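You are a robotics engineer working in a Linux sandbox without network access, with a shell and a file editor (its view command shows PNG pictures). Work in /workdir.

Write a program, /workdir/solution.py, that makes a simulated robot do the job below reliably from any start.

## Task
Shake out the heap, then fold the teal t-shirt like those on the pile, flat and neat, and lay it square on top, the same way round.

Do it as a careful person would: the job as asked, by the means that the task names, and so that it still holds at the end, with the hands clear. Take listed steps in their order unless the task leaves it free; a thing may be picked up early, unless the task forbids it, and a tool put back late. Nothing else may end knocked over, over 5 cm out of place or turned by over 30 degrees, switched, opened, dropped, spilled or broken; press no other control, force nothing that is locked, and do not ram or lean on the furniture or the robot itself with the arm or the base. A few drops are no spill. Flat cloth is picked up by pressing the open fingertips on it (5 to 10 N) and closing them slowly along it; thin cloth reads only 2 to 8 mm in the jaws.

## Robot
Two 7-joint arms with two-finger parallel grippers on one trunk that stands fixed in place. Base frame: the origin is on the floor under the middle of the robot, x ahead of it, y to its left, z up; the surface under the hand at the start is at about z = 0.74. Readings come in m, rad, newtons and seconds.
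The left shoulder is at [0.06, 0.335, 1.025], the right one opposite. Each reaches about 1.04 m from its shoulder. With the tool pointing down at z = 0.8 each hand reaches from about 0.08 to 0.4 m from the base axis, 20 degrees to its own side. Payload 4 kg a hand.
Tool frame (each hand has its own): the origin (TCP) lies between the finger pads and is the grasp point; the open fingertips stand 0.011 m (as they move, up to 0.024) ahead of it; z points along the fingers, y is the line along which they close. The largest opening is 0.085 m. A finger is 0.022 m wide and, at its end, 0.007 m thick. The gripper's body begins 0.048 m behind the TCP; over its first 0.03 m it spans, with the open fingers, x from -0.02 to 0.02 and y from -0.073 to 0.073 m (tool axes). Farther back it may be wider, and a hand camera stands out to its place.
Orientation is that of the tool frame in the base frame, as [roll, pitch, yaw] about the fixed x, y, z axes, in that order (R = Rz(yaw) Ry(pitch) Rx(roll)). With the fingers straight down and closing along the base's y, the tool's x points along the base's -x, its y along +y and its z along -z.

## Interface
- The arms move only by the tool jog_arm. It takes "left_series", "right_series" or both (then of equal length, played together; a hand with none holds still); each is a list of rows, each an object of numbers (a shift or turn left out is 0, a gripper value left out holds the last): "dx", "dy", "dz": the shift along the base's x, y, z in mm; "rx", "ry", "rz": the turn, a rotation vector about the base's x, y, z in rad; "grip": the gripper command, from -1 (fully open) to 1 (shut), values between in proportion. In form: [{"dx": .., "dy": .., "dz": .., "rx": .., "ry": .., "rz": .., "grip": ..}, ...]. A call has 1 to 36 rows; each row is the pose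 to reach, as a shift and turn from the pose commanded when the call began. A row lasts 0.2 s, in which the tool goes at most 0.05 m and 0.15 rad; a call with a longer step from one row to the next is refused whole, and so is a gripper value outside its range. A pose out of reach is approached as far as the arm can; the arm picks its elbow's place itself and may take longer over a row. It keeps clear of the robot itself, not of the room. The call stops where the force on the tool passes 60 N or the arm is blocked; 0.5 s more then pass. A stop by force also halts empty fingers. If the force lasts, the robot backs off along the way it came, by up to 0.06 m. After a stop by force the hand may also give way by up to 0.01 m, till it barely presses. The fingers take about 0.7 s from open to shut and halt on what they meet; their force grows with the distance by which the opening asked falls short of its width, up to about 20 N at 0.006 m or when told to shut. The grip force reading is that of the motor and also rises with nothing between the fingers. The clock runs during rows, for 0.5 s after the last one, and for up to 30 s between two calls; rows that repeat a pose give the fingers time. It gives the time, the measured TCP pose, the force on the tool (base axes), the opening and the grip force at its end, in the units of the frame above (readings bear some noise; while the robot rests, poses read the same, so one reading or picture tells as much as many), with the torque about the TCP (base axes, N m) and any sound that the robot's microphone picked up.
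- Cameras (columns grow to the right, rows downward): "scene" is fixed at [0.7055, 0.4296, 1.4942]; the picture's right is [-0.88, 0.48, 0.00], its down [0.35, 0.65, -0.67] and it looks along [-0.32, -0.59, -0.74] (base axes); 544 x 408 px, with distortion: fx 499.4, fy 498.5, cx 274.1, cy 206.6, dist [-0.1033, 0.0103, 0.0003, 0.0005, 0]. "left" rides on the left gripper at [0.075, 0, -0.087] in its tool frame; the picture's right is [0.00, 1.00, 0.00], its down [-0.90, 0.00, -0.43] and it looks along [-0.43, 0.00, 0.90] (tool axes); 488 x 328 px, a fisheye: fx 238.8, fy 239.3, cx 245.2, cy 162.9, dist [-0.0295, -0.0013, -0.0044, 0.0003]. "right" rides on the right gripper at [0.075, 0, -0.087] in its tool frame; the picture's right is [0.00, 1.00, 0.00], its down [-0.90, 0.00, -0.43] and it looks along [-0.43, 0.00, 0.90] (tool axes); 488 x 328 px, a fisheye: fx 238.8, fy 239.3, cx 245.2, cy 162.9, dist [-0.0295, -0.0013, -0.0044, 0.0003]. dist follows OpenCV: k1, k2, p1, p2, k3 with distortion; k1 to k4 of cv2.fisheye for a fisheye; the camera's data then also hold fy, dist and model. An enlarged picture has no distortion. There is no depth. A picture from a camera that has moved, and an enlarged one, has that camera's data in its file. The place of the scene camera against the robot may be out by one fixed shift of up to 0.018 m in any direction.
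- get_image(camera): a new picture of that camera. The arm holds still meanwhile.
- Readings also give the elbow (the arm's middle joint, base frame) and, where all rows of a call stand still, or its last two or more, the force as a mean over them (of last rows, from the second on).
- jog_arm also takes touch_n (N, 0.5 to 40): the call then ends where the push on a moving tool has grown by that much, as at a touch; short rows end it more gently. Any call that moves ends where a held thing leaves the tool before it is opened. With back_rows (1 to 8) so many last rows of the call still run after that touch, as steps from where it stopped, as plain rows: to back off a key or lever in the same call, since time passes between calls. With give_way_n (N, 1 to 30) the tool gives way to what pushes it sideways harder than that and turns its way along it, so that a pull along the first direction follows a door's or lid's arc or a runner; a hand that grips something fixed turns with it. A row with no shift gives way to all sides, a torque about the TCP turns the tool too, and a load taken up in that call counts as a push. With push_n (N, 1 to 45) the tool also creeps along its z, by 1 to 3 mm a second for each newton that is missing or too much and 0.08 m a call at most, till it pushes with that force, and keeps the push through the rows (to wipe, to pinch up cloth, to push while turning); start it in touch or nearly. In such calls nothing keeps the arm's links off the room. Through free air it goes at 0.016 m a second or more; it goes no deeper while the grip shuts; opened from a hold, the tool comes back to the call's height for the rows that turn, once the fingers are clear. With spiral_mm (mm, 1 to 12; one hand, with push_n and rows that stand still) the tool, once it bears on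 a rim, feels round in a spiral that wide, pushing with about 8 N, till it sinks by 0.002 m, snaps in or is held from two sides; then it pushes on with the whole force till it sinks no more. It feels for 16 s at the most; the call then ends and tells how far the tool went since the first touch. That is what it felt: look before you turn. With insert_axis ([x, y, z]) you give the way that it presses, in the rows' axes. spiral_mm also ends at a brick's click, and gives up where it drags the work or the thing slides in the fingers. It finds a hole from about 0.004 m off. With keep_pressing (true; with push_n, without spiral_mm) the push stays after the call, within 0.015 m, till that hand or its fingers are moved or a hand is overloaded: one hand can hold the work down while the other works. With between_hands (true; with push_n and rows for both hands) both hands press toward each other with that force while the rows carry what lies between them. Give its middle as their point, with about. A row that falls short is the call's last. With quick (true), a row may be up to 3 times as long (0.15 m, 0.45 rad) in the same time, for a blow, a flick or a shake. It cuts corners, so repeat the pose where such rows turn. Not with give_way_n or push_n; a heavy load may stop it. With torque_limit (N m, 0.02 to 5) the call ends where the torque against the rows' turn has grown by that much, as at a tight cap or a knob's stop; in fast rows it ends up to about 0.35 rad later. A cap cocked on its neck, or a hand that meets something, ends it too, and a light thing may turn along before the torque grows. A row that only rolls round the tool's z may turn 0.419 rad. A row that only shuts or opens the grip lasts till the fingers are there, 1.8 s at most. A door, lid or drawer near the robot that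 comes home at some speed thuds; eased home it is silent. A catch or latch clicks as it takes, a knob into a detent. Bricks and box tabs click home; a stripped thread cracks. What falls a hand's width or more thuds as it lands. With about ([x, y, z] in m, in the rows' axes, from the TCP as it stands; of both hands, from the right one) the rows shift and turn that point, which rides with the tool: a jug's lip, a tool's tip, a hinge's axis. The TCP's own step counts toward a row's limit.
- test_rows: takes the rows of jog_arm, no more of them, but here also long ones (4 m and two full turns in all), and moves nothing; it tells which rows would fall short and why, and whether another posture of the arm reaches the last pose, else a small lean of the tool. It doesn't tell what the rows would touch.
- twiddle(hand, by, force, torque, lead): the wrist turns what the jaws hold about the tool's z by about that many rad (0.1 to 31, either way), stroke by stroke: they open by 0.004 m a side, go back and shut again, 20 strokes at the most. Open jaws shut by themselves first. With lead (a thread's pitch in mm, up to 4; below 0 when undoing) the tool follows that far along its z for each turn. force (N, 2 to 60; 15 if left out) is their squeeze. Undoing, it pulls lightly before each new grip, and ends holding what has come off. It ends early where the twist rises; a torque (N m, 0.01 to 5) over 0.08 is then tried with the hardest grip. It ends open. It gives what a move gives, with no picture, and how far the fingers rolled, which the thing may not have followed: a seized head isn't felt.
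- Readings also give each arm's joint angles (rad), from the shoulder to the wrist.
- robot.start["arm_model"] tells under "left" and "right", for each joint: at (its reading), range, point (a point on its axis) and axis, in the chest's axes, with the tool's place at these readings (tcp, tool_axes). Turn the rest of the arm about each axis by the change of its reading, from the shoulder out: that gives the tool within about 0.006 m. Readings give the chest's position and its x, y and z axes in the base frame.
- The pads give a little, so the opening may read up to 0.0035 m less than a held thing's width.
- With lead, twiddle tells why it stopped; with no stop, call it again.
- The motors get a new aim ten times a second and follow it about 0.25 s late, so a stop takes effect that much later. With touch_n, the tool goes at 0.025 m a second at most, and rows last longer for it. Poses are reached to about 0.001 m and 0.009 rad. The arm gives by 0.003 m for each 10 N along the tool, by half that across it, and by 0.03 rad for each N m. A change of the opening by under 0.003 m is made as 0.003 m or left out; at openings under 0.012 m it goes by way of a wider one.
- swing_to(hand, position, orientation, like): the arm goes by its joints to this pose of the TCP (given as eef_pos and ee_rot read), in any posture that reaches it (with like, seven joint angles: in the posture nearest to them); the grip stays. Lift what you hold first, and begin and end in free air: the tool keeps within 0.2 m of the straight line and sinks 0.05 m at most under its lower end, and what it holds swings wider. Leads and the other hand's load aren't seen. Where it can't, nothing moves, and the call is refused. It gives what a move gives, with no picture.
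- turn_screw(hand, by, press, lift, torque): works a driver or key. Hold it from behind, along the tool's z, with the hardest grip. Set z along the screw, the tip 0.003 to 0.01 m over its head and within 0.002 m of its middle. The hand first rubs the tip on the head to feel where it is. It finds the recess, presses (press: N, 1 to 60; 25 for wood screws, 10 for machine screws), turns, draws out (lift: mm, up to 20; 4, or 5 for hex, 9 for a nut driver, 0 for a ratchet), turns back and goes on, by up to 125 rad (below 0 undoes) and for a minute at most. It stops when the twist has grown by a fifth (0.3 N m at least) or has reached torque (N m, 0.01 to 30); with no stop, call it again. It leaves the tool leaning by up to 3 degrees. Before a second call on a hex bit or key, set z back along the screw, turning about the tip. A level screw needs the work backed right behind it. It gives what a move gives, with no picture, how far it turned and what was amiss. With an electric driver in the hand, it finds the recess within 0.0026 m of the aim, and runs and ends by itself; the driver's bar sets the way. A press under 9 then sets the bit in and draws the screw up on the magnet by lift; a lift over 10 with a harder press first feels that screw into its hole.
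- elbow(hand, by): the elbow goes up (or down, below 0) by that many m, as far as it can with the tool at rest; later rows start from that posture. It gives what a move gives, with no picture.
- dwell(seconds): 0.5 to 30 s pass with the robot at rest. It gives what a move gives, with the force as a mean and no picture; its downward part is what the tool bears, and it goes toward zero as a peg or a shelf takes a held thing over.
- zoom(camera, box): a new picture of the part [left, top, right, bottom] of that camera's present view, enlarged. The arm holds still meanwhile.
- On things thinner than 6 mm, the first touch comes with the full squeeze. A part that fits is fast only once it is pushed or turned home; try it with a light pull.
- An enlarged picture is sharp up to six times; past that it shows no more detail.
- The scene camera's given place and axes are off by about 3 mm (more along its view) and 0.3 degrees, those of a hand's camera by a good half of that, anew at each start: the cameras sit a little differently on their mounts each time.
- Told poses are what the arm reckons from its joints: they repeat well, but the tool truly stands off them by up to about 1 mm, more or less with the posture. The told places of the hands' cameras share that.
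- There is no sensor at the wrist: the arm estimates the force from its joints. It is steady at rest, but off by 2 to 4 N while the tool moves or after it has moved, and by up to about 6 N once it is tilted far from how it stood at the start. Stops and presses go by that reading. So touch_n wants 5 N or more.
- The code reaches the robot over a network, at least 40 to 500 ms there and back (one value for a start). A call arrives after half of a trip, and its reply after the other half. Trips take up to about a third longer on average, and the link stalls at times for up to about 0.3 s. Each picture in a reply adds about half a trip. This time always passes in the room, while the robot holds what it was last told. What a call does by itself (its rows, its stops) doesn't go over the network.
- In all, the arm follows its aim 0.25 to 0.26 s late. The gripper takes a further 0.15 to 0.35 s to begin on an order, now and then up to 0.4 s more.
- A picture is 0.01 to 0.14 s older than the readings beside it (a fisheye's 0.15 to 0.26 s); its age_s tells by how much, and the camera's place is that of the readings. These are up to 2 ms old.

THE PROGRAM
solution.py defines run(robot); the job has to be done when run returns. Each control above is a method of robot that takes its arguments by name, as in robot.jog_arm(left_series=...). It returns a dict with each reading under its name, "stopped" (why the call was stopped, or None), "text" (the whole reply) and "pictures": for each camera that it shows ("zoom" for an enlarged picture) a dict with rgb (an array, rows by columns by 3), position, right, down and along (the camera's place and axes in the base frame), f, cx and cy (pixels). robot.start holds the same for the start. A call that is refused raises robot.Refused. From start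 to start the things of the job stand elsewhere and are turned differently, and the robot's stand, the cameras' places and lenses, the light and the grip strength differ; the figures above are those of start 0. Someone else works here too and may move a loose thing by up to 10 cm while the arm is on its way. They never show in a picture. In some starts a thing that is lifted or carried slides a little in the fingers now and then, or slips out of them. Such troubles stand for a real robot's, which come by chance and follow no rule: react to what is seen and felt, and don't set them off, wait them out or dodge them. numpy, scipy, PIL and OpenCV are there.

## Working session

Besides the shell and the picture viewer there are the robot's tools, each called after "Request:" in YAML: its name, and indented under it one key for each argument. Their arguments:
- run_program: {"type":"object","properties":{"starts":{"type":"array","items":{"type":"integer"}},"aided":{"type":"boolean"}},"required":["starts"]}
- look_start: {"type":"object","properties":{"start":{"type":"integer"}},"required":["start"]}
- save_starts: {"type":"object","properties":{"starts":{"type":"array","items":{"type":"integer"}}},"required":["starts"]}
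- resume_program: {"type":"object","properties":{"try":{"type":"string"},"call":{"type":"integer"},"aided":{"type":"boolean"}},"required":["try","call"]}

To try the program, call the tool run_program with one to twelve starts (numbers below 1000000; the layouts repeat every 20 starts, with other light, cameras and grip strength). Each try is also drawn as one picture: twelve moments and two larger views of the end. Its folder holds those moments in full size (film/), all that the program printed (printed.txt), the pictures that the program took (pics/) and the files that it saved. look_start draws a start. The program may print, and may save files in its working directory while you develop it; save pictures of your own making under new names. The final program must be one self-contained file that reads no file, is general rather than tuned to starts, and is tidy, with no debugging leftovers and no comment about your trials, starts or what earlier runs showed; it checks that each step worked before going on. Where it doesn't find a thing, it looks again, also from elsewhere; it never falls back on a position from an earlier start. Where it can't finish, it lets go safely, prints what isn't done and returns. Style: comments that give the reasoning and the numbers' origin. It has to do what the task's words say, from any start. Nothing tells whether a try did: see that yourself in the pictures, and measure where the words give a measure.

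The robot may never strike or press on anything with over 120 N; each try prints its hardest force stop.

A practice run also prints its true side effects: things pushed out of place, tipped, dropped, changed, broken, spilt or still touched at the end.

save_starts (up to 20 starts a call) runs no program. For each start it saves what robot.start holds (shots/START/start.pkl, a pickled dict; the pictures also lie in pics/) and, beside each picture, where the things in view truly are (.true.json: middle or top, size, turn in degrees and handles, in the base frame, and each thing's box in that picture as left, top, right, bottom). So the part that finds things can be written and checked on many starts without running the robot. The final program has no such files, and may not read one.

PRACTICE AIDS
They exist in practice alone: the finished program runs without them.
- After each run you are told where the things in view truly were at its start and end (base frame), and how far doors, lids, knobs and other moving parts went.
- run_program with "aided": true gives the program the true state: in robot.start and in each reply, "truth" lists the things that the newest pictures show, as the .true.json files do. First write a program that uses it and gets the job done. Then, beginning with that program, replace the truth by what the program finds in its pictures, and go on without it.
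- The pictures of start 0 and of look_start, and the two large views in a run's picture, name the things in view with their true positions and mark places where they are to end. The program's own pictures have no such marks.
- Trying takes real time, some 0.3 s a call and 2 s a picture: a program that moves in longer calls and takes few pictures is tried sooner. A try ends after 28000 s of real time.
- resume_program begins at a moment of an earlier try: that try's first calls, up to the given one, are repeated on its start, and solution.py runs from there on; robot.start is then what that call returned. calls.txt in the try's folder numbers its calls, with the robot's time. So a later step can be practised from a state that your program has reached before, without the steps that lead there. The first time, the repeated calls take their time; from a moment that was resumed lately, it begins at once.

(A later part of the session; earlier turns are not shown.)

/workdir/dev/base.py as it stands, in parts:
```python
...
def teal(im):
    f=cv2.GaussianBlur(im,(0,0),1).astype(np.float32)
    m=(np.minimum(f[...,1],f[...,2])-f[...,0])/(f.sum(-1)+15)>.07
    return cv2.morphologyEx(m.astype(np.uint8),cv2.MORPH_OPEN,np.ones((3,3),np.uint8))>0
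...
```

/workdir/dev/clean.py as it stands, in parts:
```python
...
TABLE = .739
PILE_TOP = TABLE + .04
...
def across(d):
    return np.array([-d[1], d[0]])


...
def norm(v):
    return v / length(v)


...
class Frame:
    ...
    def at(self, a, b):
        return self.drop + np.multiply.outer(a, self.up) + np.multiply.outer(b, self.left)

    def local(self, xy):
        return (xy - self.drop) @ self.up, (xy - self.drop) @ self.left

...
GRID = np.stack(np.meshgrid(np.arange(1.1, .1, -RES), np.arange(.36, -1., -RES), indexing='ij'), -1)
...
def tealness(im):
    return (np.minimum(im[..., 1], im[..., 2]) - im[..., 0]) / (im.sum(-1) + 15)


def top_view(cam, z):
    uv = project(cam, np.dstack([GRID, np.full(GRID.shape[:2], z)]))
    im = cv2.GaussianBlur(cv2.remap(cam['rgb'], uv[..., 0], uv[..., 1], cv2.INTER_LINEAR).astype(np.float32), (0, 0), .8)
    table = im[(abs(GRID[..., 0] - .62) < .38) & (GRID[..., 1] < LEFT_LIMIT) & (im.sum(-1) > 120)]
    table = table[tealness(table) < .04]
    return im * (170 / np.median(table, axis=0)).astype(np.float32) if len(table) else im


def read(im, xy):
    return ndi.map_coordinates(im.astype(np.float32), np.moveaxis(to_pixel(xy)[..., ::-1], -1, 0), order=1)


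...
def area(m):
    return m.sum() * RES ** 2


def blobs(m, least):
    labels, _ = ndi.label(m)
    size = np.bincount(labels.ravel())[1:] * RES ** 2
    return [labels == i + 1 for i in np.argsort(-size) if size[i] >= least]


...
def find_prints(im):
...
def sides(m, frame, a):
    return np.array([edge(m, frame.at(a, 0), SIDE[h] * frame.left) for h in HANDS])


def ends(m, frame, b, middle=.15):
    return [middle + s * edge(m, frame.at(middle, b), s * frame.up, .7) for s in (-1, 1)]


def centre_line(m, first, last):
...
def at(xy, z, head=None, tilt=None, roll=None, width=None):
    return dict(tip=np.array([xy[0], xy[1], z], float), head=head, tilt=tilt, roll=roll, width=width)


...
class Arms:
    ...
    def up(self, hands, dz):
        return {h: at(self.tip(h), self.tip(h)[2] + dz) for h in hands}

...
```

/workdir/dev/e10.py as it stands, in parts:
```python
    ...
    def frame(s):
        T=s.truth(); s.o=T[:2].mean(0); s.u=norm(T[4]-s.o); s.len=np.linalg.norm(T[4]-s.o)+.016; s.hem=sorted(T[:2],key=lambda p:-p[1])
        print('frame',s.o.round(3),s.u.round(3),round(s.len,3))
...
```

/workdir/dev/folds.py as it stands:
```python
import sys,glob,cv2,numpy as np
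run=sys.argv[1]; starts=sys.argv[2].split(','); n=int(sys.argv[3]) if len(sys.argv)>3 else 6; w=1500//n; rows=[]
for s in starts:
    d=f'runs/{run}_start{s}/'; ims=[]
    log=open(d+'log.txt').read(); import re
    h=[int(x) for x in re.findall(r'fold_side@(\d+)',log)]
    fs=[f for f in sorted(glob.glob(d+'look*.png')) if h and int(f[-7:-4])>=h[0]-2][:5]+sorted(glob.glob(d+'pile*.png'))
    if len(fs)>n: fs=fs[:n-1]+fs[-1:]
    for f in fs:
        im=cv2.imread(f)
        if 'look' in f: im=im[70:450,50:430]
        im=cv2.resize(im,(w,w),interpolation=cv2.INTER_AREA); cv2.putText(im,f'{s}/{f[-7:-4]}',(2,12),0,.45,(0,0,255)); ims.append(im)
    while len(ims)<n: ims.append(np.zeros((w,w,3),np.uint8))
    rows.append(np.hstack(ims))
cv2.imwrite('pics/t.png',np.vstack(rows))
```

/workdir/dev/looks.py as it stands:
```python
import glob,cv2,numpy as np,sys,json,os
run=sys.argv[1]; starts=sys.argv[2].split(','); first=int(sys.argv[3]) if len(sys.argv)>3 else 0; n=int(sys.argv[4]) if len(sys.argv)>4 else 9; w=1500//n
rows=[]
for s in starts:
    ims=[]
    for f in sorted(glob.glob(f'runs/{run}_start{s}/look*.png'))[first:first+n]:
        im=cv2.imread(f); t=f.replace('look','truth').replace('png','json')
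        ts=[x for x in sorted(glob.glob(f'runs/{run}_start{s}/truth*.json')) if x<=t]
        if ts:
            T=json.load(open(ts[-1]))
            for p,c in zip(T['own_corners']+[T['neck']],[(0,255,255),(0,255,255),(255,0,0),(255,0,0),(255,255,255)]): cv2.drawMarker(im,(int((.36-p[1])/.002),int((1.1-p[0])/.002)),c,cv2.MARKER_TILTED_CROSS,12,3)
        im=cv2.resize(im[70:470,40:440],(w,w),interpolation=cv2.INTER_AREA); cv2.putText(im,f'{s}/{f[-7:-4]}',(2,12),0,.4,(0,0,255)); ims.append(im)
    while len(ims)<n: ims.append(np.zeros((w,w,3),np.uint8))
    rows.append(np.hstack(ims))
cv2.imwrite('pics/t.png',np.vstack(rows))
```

View /workdir/runs/021_start10/film.png

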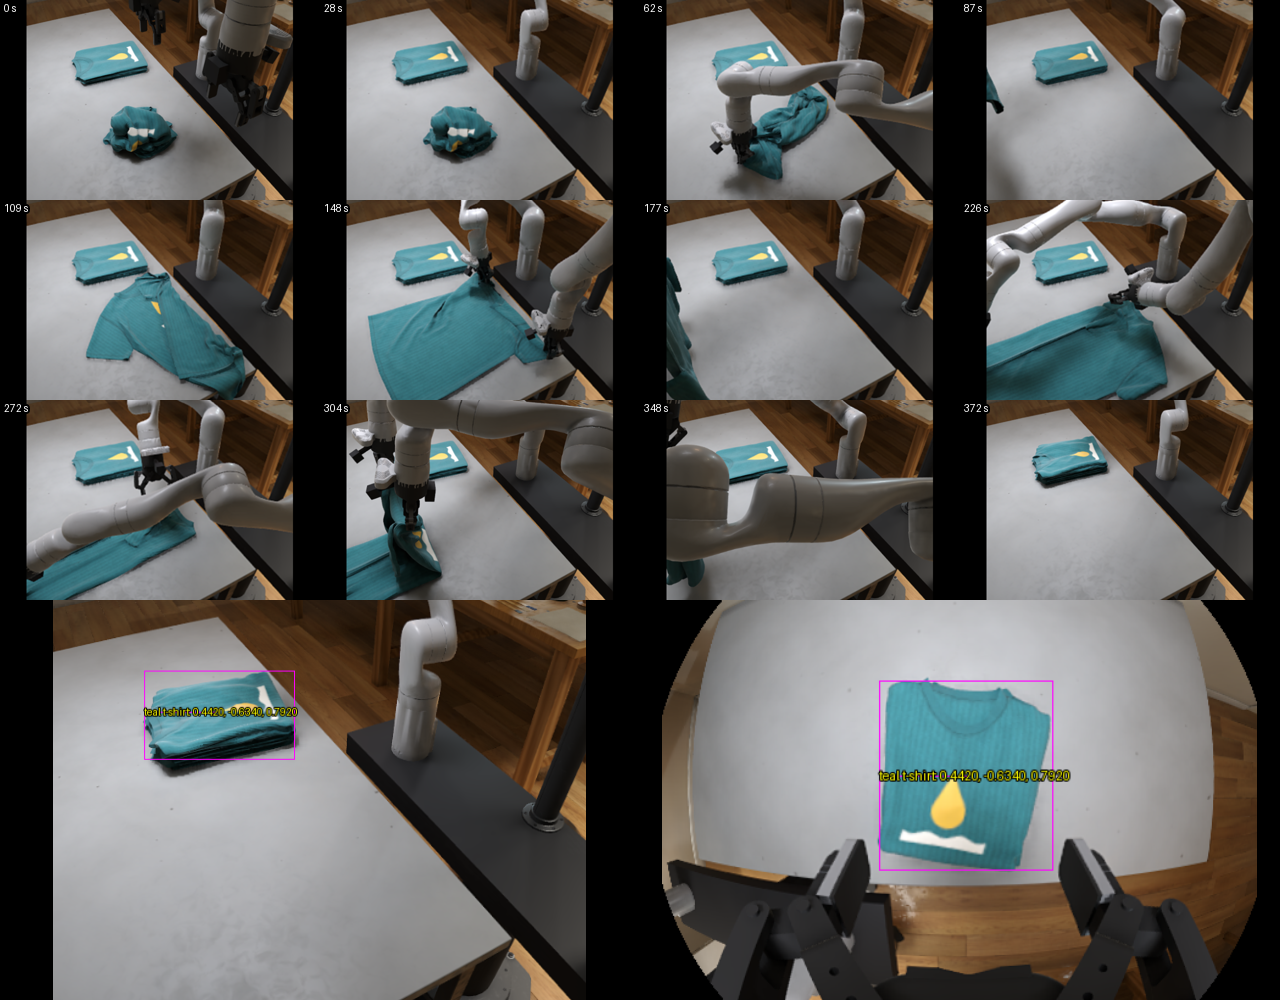

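```bash
cd /workdir && python3 dev/looks.py 021 18,7,0,17,12,11,8,15 1 8; for s in 18 7 0 17 12 11 8 15 4; do echo $s $(tail -1 runs/021_start$s/printed.txt); grep "not done" runs/021_start$s/printed.txt | cut -c1-200; done
```

```text
18 shake_out@7 773 hang_by@28 486 hang_by@40 recover@42 shake_out@47 777 hang_by@68 685 lay_from_hem@80 467 calls 88 real 3220
not done: it found no way there; nothing moved
7 shake_out@7 579 hang_by@28 430 hang_by@40 recover@42 shake_out@47 763 hang_by@68 434 hang_by@80 509 lay_from_hem@92 454 calls 102 real 3386
not done: it found no way there; nothing moved
0 shake_out@7 777 hang_by@28 429 hang_by@40 recover@46 shake_out@52 717 hang_by@73 379 hang_by@85 498 hang_by@97 521 turn_over@102 lay_from_hem@109 484 calls 119 real 3785
not done: the fingers got no cloth
17 shake_out@7 660 hang_by@28 306 hang_by@40 247 hang_by@52 303 hang_by@64 491 lay_from_hem@76 472 fold_side@91 fold_side@100 fold_over@109 lay_on_pile@119 recover@132 calls 133 real 3935
not done: the shirt does not lie square on the pile
12 shake_out@7 780 hang_by@28 666 lay_from_hem@40 475 hang_by@53 551 turn_over@58 lay_from_hem@65 471 hang_by@80 686 lay_from_hem@92 477 calls 100 real 3351
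11 shake_out@7 746 hang_by@28 604 lay_from_hem@40 464 hang_by@55 574 turn_over@60 lay_from_hem@67 480 hang_by@82 571 calls 89 real 3202
8 shake_out@7 779 hang_by@28 694 lay_from_hem@40 453 hang_by@53 546 turn_over@58 lay_from_hem@65 470 hang_by@80 420 calls 87 real 3239
15 shake_out@7 718 hang_by@28 521 hang_by@40 722 lay_from_hem@52 481 hang_by@67 526 turn_over@72 lay_from_hem@79 461 hang_by@94 424 calls 101 real 3402
4 shake_out@7 773 hang_by@28 701 lay_from_hem@40 479 fold_side@53 fold_side@62 recover@71 shake_out@75 776 hang_by@96 437 calls 103 real 3291
not done: the side did not stay folded in
```

View /workdir/pics/t.png

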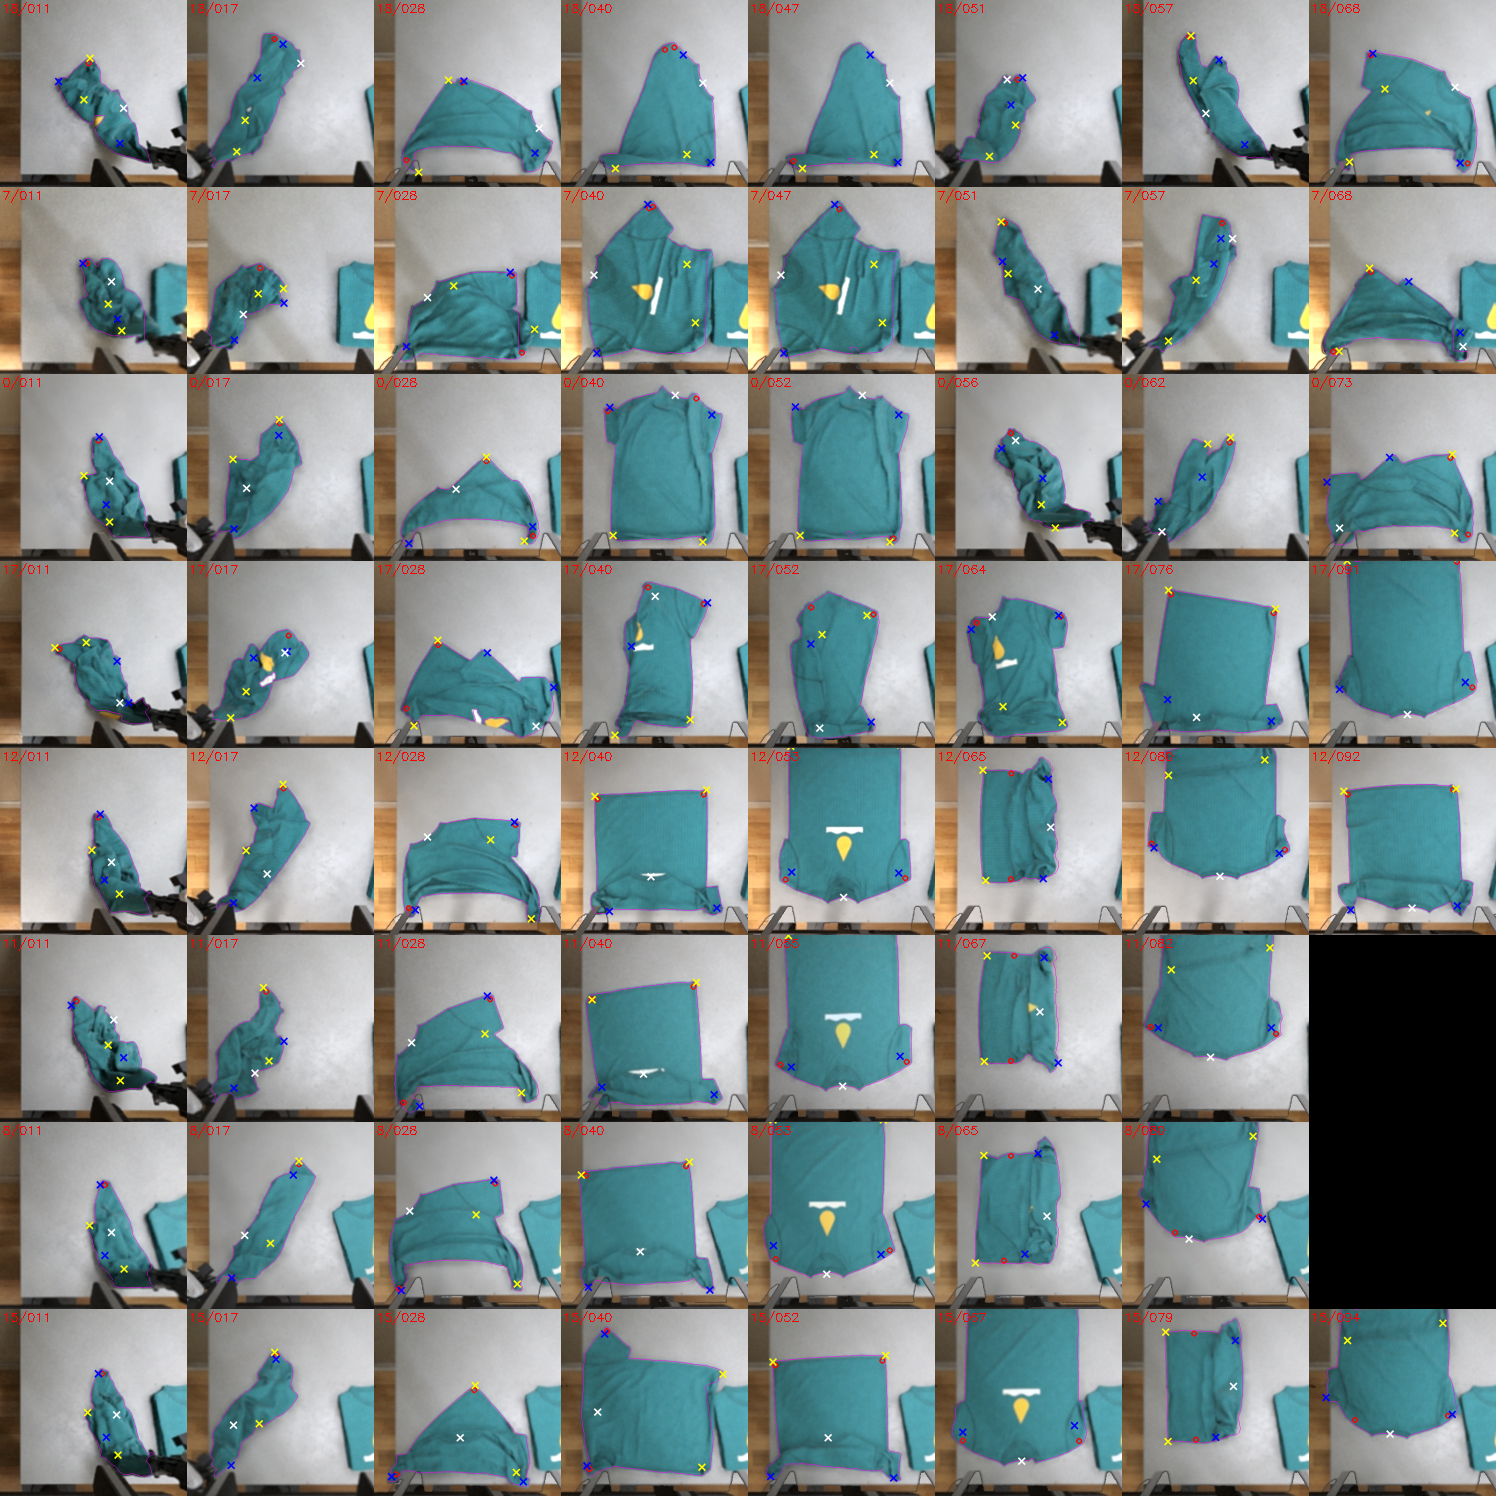

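```bash
cd /workdir && grep -nE "^(4[0-9]) " runs/021_start0/log.txt | cut -c1-220; echo; grep -nE "flat|widest|flap" runs/021_start4/log.txt | cut -c1-200; echo; grep -E "pinch<" runs/021_start*/log.txt | grep jog | awk '{print $1,$3,$6,$7,$10,$11}' | sed 's/runs.021_start//; s/.log.txt//' | column -c 200 | head -80
```

```text
43:41 swing swing<pinch t=167/1421 l[802,80,922] w85.1 F2 q0.3,-1.0 r[340,-180,1370] w85.1 F1 q-0.7,-0.9 
44:42 swing swing<pinch t=172/1425 l[802,80,922] w85.1 F2 q0.3,-1.0 r[856,-297,922] w85.1 F2 q0.0,-0.8 
45:43 jog_a pinch<_pinch t=185/1540 l[804,81,769] w3.6 F2 q0.3,-1.0 r[856,-298,768] w0.3 F1 q-0.0,-0.9 
46:44 jog_a pinch<_pinch t=186/1555 l[804,81,769] w3.6 F2 q0.3,-1.0 r[856,-298,768] w25.2 F1 q-0.0,-0.9 
47:45 jog_a pinch<_pinch t=191/1599 l[804,81,769] w3.6 F2 q0.3,-1.0 r[858,-298,766] w0.0 F2 q-0.0,-0.9 
48:46 jog_a pinch<_pinch t=192/1617 l[804,81,769] w3.6 F2 q0.3,-1.0 r[858,-299,767] w24.9 F1 q-0.0,-0.9 
50:47 jog_a recover<f t=194/1630 l[804,81,769] w39.5 F1 q0.3,-1.0 r[858,-299,767] w40.0 F1 q-0.0,-0.9 
51:48 jog_a clear<look t=196/1643 l[802,81,900] w85.1 F2 q0.3,-1.0 r[857,-298,900] w85.1 F-1 q0.0,-0.8 
52:49 swing swing<look t=200/1649 l[339,140,1370] w85.1 F3 q-0.4,-0.9 r[856,-298,900] w85.1 F-1 q0.0,-0.8 

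56:   flat -244 6 [39,16,9,15,10,12,30] [671,669,667,664,662,662,662] [239,239] [290,279]
61:   flap 85 112
67:   widest 339 -153
72:   flap 79 117
78:   widest 655 159
bash: column: command not found
```

```bash
cd /workdir && python3 dev/folds.py 021 4 5 && python3 - <<'E'
import cv2,numpy as np
a=[cv2.imread(f'runs/021_start4/look{n}.png')[0:450,40:440] for n in ('053','062','071')]+[cv2.imread('runs/021_start0/look040.png')[0:450,40:440]]
cv2.imwrite('pics/t.png',np.hstack(a))
E
```

```text
(no output)
```

View /workdir/pics/t.png

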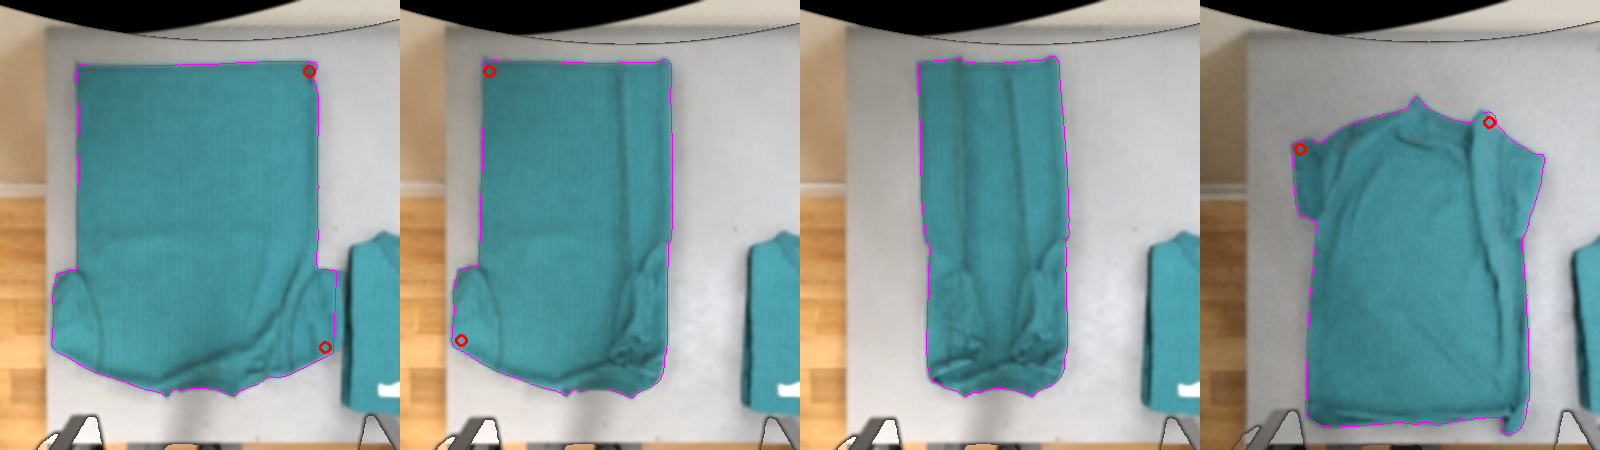

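```bash
cd /workdir && cat > dev/band.py <<'E'
import sys,glob,json,re
exec(open('/workdir/dev/clean.py').read())
def load(f):
    c=json.load(open(f[:-4]+'.json')); c['rgb']=cv2.imread(f)[...,::-1].copy(); return c
def band(im,f):
    a,b=f.local(GRID); teal=tealness(im); ring=(abs(a+.03)<.08)&(abs(b)<.11)&(teal>.08)
    pale=np.clip(im[...,0]/np.median(im[ring][:,0])-1.1,0,1)*np.clip(1-teal/np.median(teal[ring]),0,1)
    yellow=(im[...,1]-im[...,2])/(im.sum(-1)+15)
    m=blobs((pale>.4)&(abs(a+.069)<.04)&(abs(b)<.1)&(yellow<.04),.0002)
    p=GRID[np.any(m,0)]; up=np.linalg.eigh(np.cov(p.T))[1][:,0]; up*=np.sign(up@f.up)
    return Frame(p.mean(0)+.069*up,up),len(m),area(np.any(m,0))
for s in sys.argv[2].split(','):
    d=f'runs/{sys.argv[1]}_start{s}/'; log=open(d+'log.txt').read(); n=int(re.findall(r'lay_on_pile@(\d+)',log)[0])
    m=np.load(d+'mask%03d.npz'%n)['m']; frame=centre_line(m,.1,.26)
    b=[1,-1]*(sides(m,frame,.05)-.043); spots=frame.at(ends(m,frame,b)[0]+.014,b); here=Frame(spots.mean(0),-across(norm(spots[0]-spots[1])))
    fs=sorted(glob.glob(d+'pics/*_left.png')+glob.glob(d+'pics/*_right.png'))
    print(s,'here yaw %.1f frame %.1f'%(here.yaw,frame.yaw),re.findall(r'on pile.*',log))
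    for f in fs[-7:]:
        cam=load(f)
        for z,tag in (TABLE+.03,'table'),(PILE_TOP,'pile'):
            im=top_view(cam,z)
            for p in find_prints(im):
                if (tag=='table')==bool(read(m,p.drop[None])[0]):
                    q,k,A=band(im,p)
                    print('  ',f[-13:],tag,'drop',np.round(here.local(p.drop),3),'band',np.round(here.local(q.drop),3),'yaw %.1f %.1f'%(p.yaw-here.yaw,q.yaw-here.yaw),'in drop frame',np.round(p.local(q.drop),4),k,round(A,5))
E
python3 dev/band.py 021 2,10,14,17
```

```text
2 here yaw 2.3 frame -0.4 ['on pile 5 -2 -445']
   096_right.png pile drop [-0.359 -0.442] band [-0.359 -0.444] yaw -2.7 -3.2 in drop frame [ 0.0002 -0.0027] 1 0.00428
   /108_left.png table drop [ 0.116 -0.007] band [ 0.118 -0.001] yaw 1.4 1.2 in drop frame [0.0022 0.0052] 1 0.00451
   /108_left.png pile drop [-0.358 -0.45 ] band [-0.358 -0.452] yaw -3.0 -2.9 in drop frame [-0.0001 -0.0021] 1 0.00429
   109_right.png table drop [0.113 0.001] band [0.113 0.002] yaw 0.9 0.8 in drop frame [0.     0.0005] 1 0.00458
   109_right.png pile drop [-0.359 -0.442] band [-0.361 -0.435] yaw -2.7 1.1 in drop frame [-0.0022  0.007 ] 2 0.00453
   111_right.png table drop [0.125 0.002] band [ 0.12  -0.003] yaw 0.4 0.7 in drop frame [-0.005 -0.005] 1 0.00449
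   111_right.png pile drop [-0.356 -0.448] band [-0.356 -0.448] yaw -2.6 -2.5 in drop frame [-0.0001  0.0005] 1 0.00424
   125_right.png pile drop [-0.353 -0.451] band [-0.354 -0.449] yaw -3.1 -3.0 in drop frame [-0.0014  0.0022] 1 0.0044
   /138_left.png pile drop [-0.358 -0.45 ] band [-0.358 -0.452] yaw -3.2 -2.8 in drop frame [-0.     -0.0021] 1 0.00426
   139_right.png pile drop [-0.359 -0.442] band [-0.359 -0.444] yaw -2.5 -2.8 in drop frame [ 0.0001 -0.0018] 1 0.0043
10 here yaw 2.2 frame 3.9 ['on pile -5 17 -3']
   087_right.png pile drop [-0.316 -0.484] band [-0.316 -0.486] yaw -8.4 -8.3 in drop frame [-0.0001 -0.0017] 1 0.00417
   /097_left.png pile drop [-0.322 -0.486] band [-0.323 -0.488] yaw -8.7 -8.6 in drop frame [ 0.0002 -0.0025] 1 0.00406
   098_right.png pile drop [-0.315 -0.484] band [-0.315 -0.486] yaw -8.3 -8.3 in drop frame [ 0.0001 -0.002 ] 1 0.00418
   /111_left.png table drop [0.088 0.015] band [0.098 0.011] yaw -5.6 -5.5 in drop frame [ 0.0102 -0.0031] 1 0.00399
   /111_left.png pile drop [-0.322 -0.486] band [-0.322 -0.488] yaw -8.5 -8.5 in drop frame [-0.     -0.0018] 1 0.00407
   112_right.png table drop [0.089 0.019] band [0.099 0.016] yaw -5.5 -5.6 in drop frame [ 0.0108 -0.0022] 1 0.00412
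   112_right.png pile drop [-0.316 -0.484] band [-0.316 -0.486] yaw -8.2 -8.3 in drop frame [ 0.0002 -0.0019] 1 0.00416
   115_right.png pile drop [-0.318 -0.488] band [-0.317 -0.487] yaw -8.0 -7.9 in drop frame [0.0009 0.0014] 1 0.00404
   129_right.png pile drop [-0.322 -0.47 ] band [-0.321 -0.467] yaw -11.2 -11.2 in drop frame [0.0006 0.0033] 1 0.00416
14 here yaw 1.7 frame 5.2 ['on pile -1 17 -180']
   088_right.png pile drop [-0.342 -0.483] band [-0.342 -0.485] yaw 4.5 4.5 in drop frame [-0.0002 -0.0022] 1 0.00404
   /098_left.png pile drop [-0.34  -0.482] band [-0.341 -0.485] yaw 4.3 4.4 in drop frame [-0.0004 -0.0023] 1 0.00414
   099_right.png pile drop [-0.342 -0.483] band [-0.342 -0.485] yaw 4.4 4.5 in drop frame [-0.0002 -0.0018] 1 0.00408
   /111_left.png table drop [0.108 0.012] band [0.106 0.018] yaw 1.6 1.5 in drop frame [-0.0016  0.0061] 1 0.00428
   /111_left.png pile drop [-0.341 -0.482] band [-0.34  -0.485] yaw 4.4 4.3 in drop frame [ 0.0002 -0.0023] 1 0.00417
   112_right.png table drop [0.105 0.014] band [0.103 0.017] yaw 1.5 1.4 in drop frame [-0.0023  0.0038] 1 0.00406
   112_right.png pile drop [-0.342 -0.483] band [-0.342 -0.485] yaw 4.4 4.5 in drop frame [-0.0002 -0.002 ] 1 0.00407
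   115_right.png table drop [0.107 0.013] band [0.102 0.013] yaw 1.7 1.3 in drop frame [-0.0055  0.0002] 1 0.00372
   115_right.png pile drop [-0.342 -0.488] band [-0.342 -0.488] yaw 4.6 4.6 in drop frame [0.0003 0.0002] 1 0.00402
   129_right.png pile drop [-0.346 -0.47 ] band [-0.348 -0.468] yaw 4.4 4.3 in drop frame [-0.002  0.002] 1 0.0042
17 here yaw -1.6 frame 0.3 ['on pile -4 -15 -5']
   133_right.png pile drop [-0.285 -0.524] band [-0.285 -0.526] yaw 11.2 11.1 in drop frame [-0.     -0.0018] 1 0.00416
   /142_left.png pile drop [-0.287 -0.522] band [-0.287 -0.524] yaw 11.0 10.8 in drop frame [ 0.     -0.0026] 1 0.00412
   143_right.png pile drop [-0.285 -0.524] band [-0.285 -0.526] yaw 11.0 11.0 in drop frame [-0.0003 -0.0022] 1 0.00417
   /155_left.png table drop [ 0.1   -0.009] band [ 0.105 -0.009] yaw -4.2 -4.3 in drop frame [0.0054 0.0006] 1 0.00419
   /155_left.png pile drop [-0.288 -0.522] band [-0.287 -0.524] yaw 10.9 10.8 in drop frame [ 0.0003 -0.0025] 1 0.00408
   156_right.png table drop [ 0.102 -0.005] band [ 0.108 -0.008] yaw -4.5 -4.8 in drop frame [ 0.0057 -0.0028] 1 0.00426
   156_right.png pile drop [-0.285 -0.524] band [-0.285 -0.526] yaw 11.1 11.2 in drop frame [-0.0002 -0.0021] 1 0.00416
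   158_right.png table drop [ 0.1   -0.002] band [ 0.106 -0.01 ] yaw -4.8 -5.0 in drop frame [ 0.0067 -0.0073] 1 0.00395
   158_right.png pile drop [-0.284 -0.529] band [-0.284 -0.529] yaw 11.3 11.2 in drop frame [ 0.0002 -0.0003] 1 0.00409
   172_right.png pile drop [-0.286 -0.545] band [-0.287 -0.547] yaw 5.9 5.9 in drop frame [-0.0005 -0.0019] 1 0.00407
```

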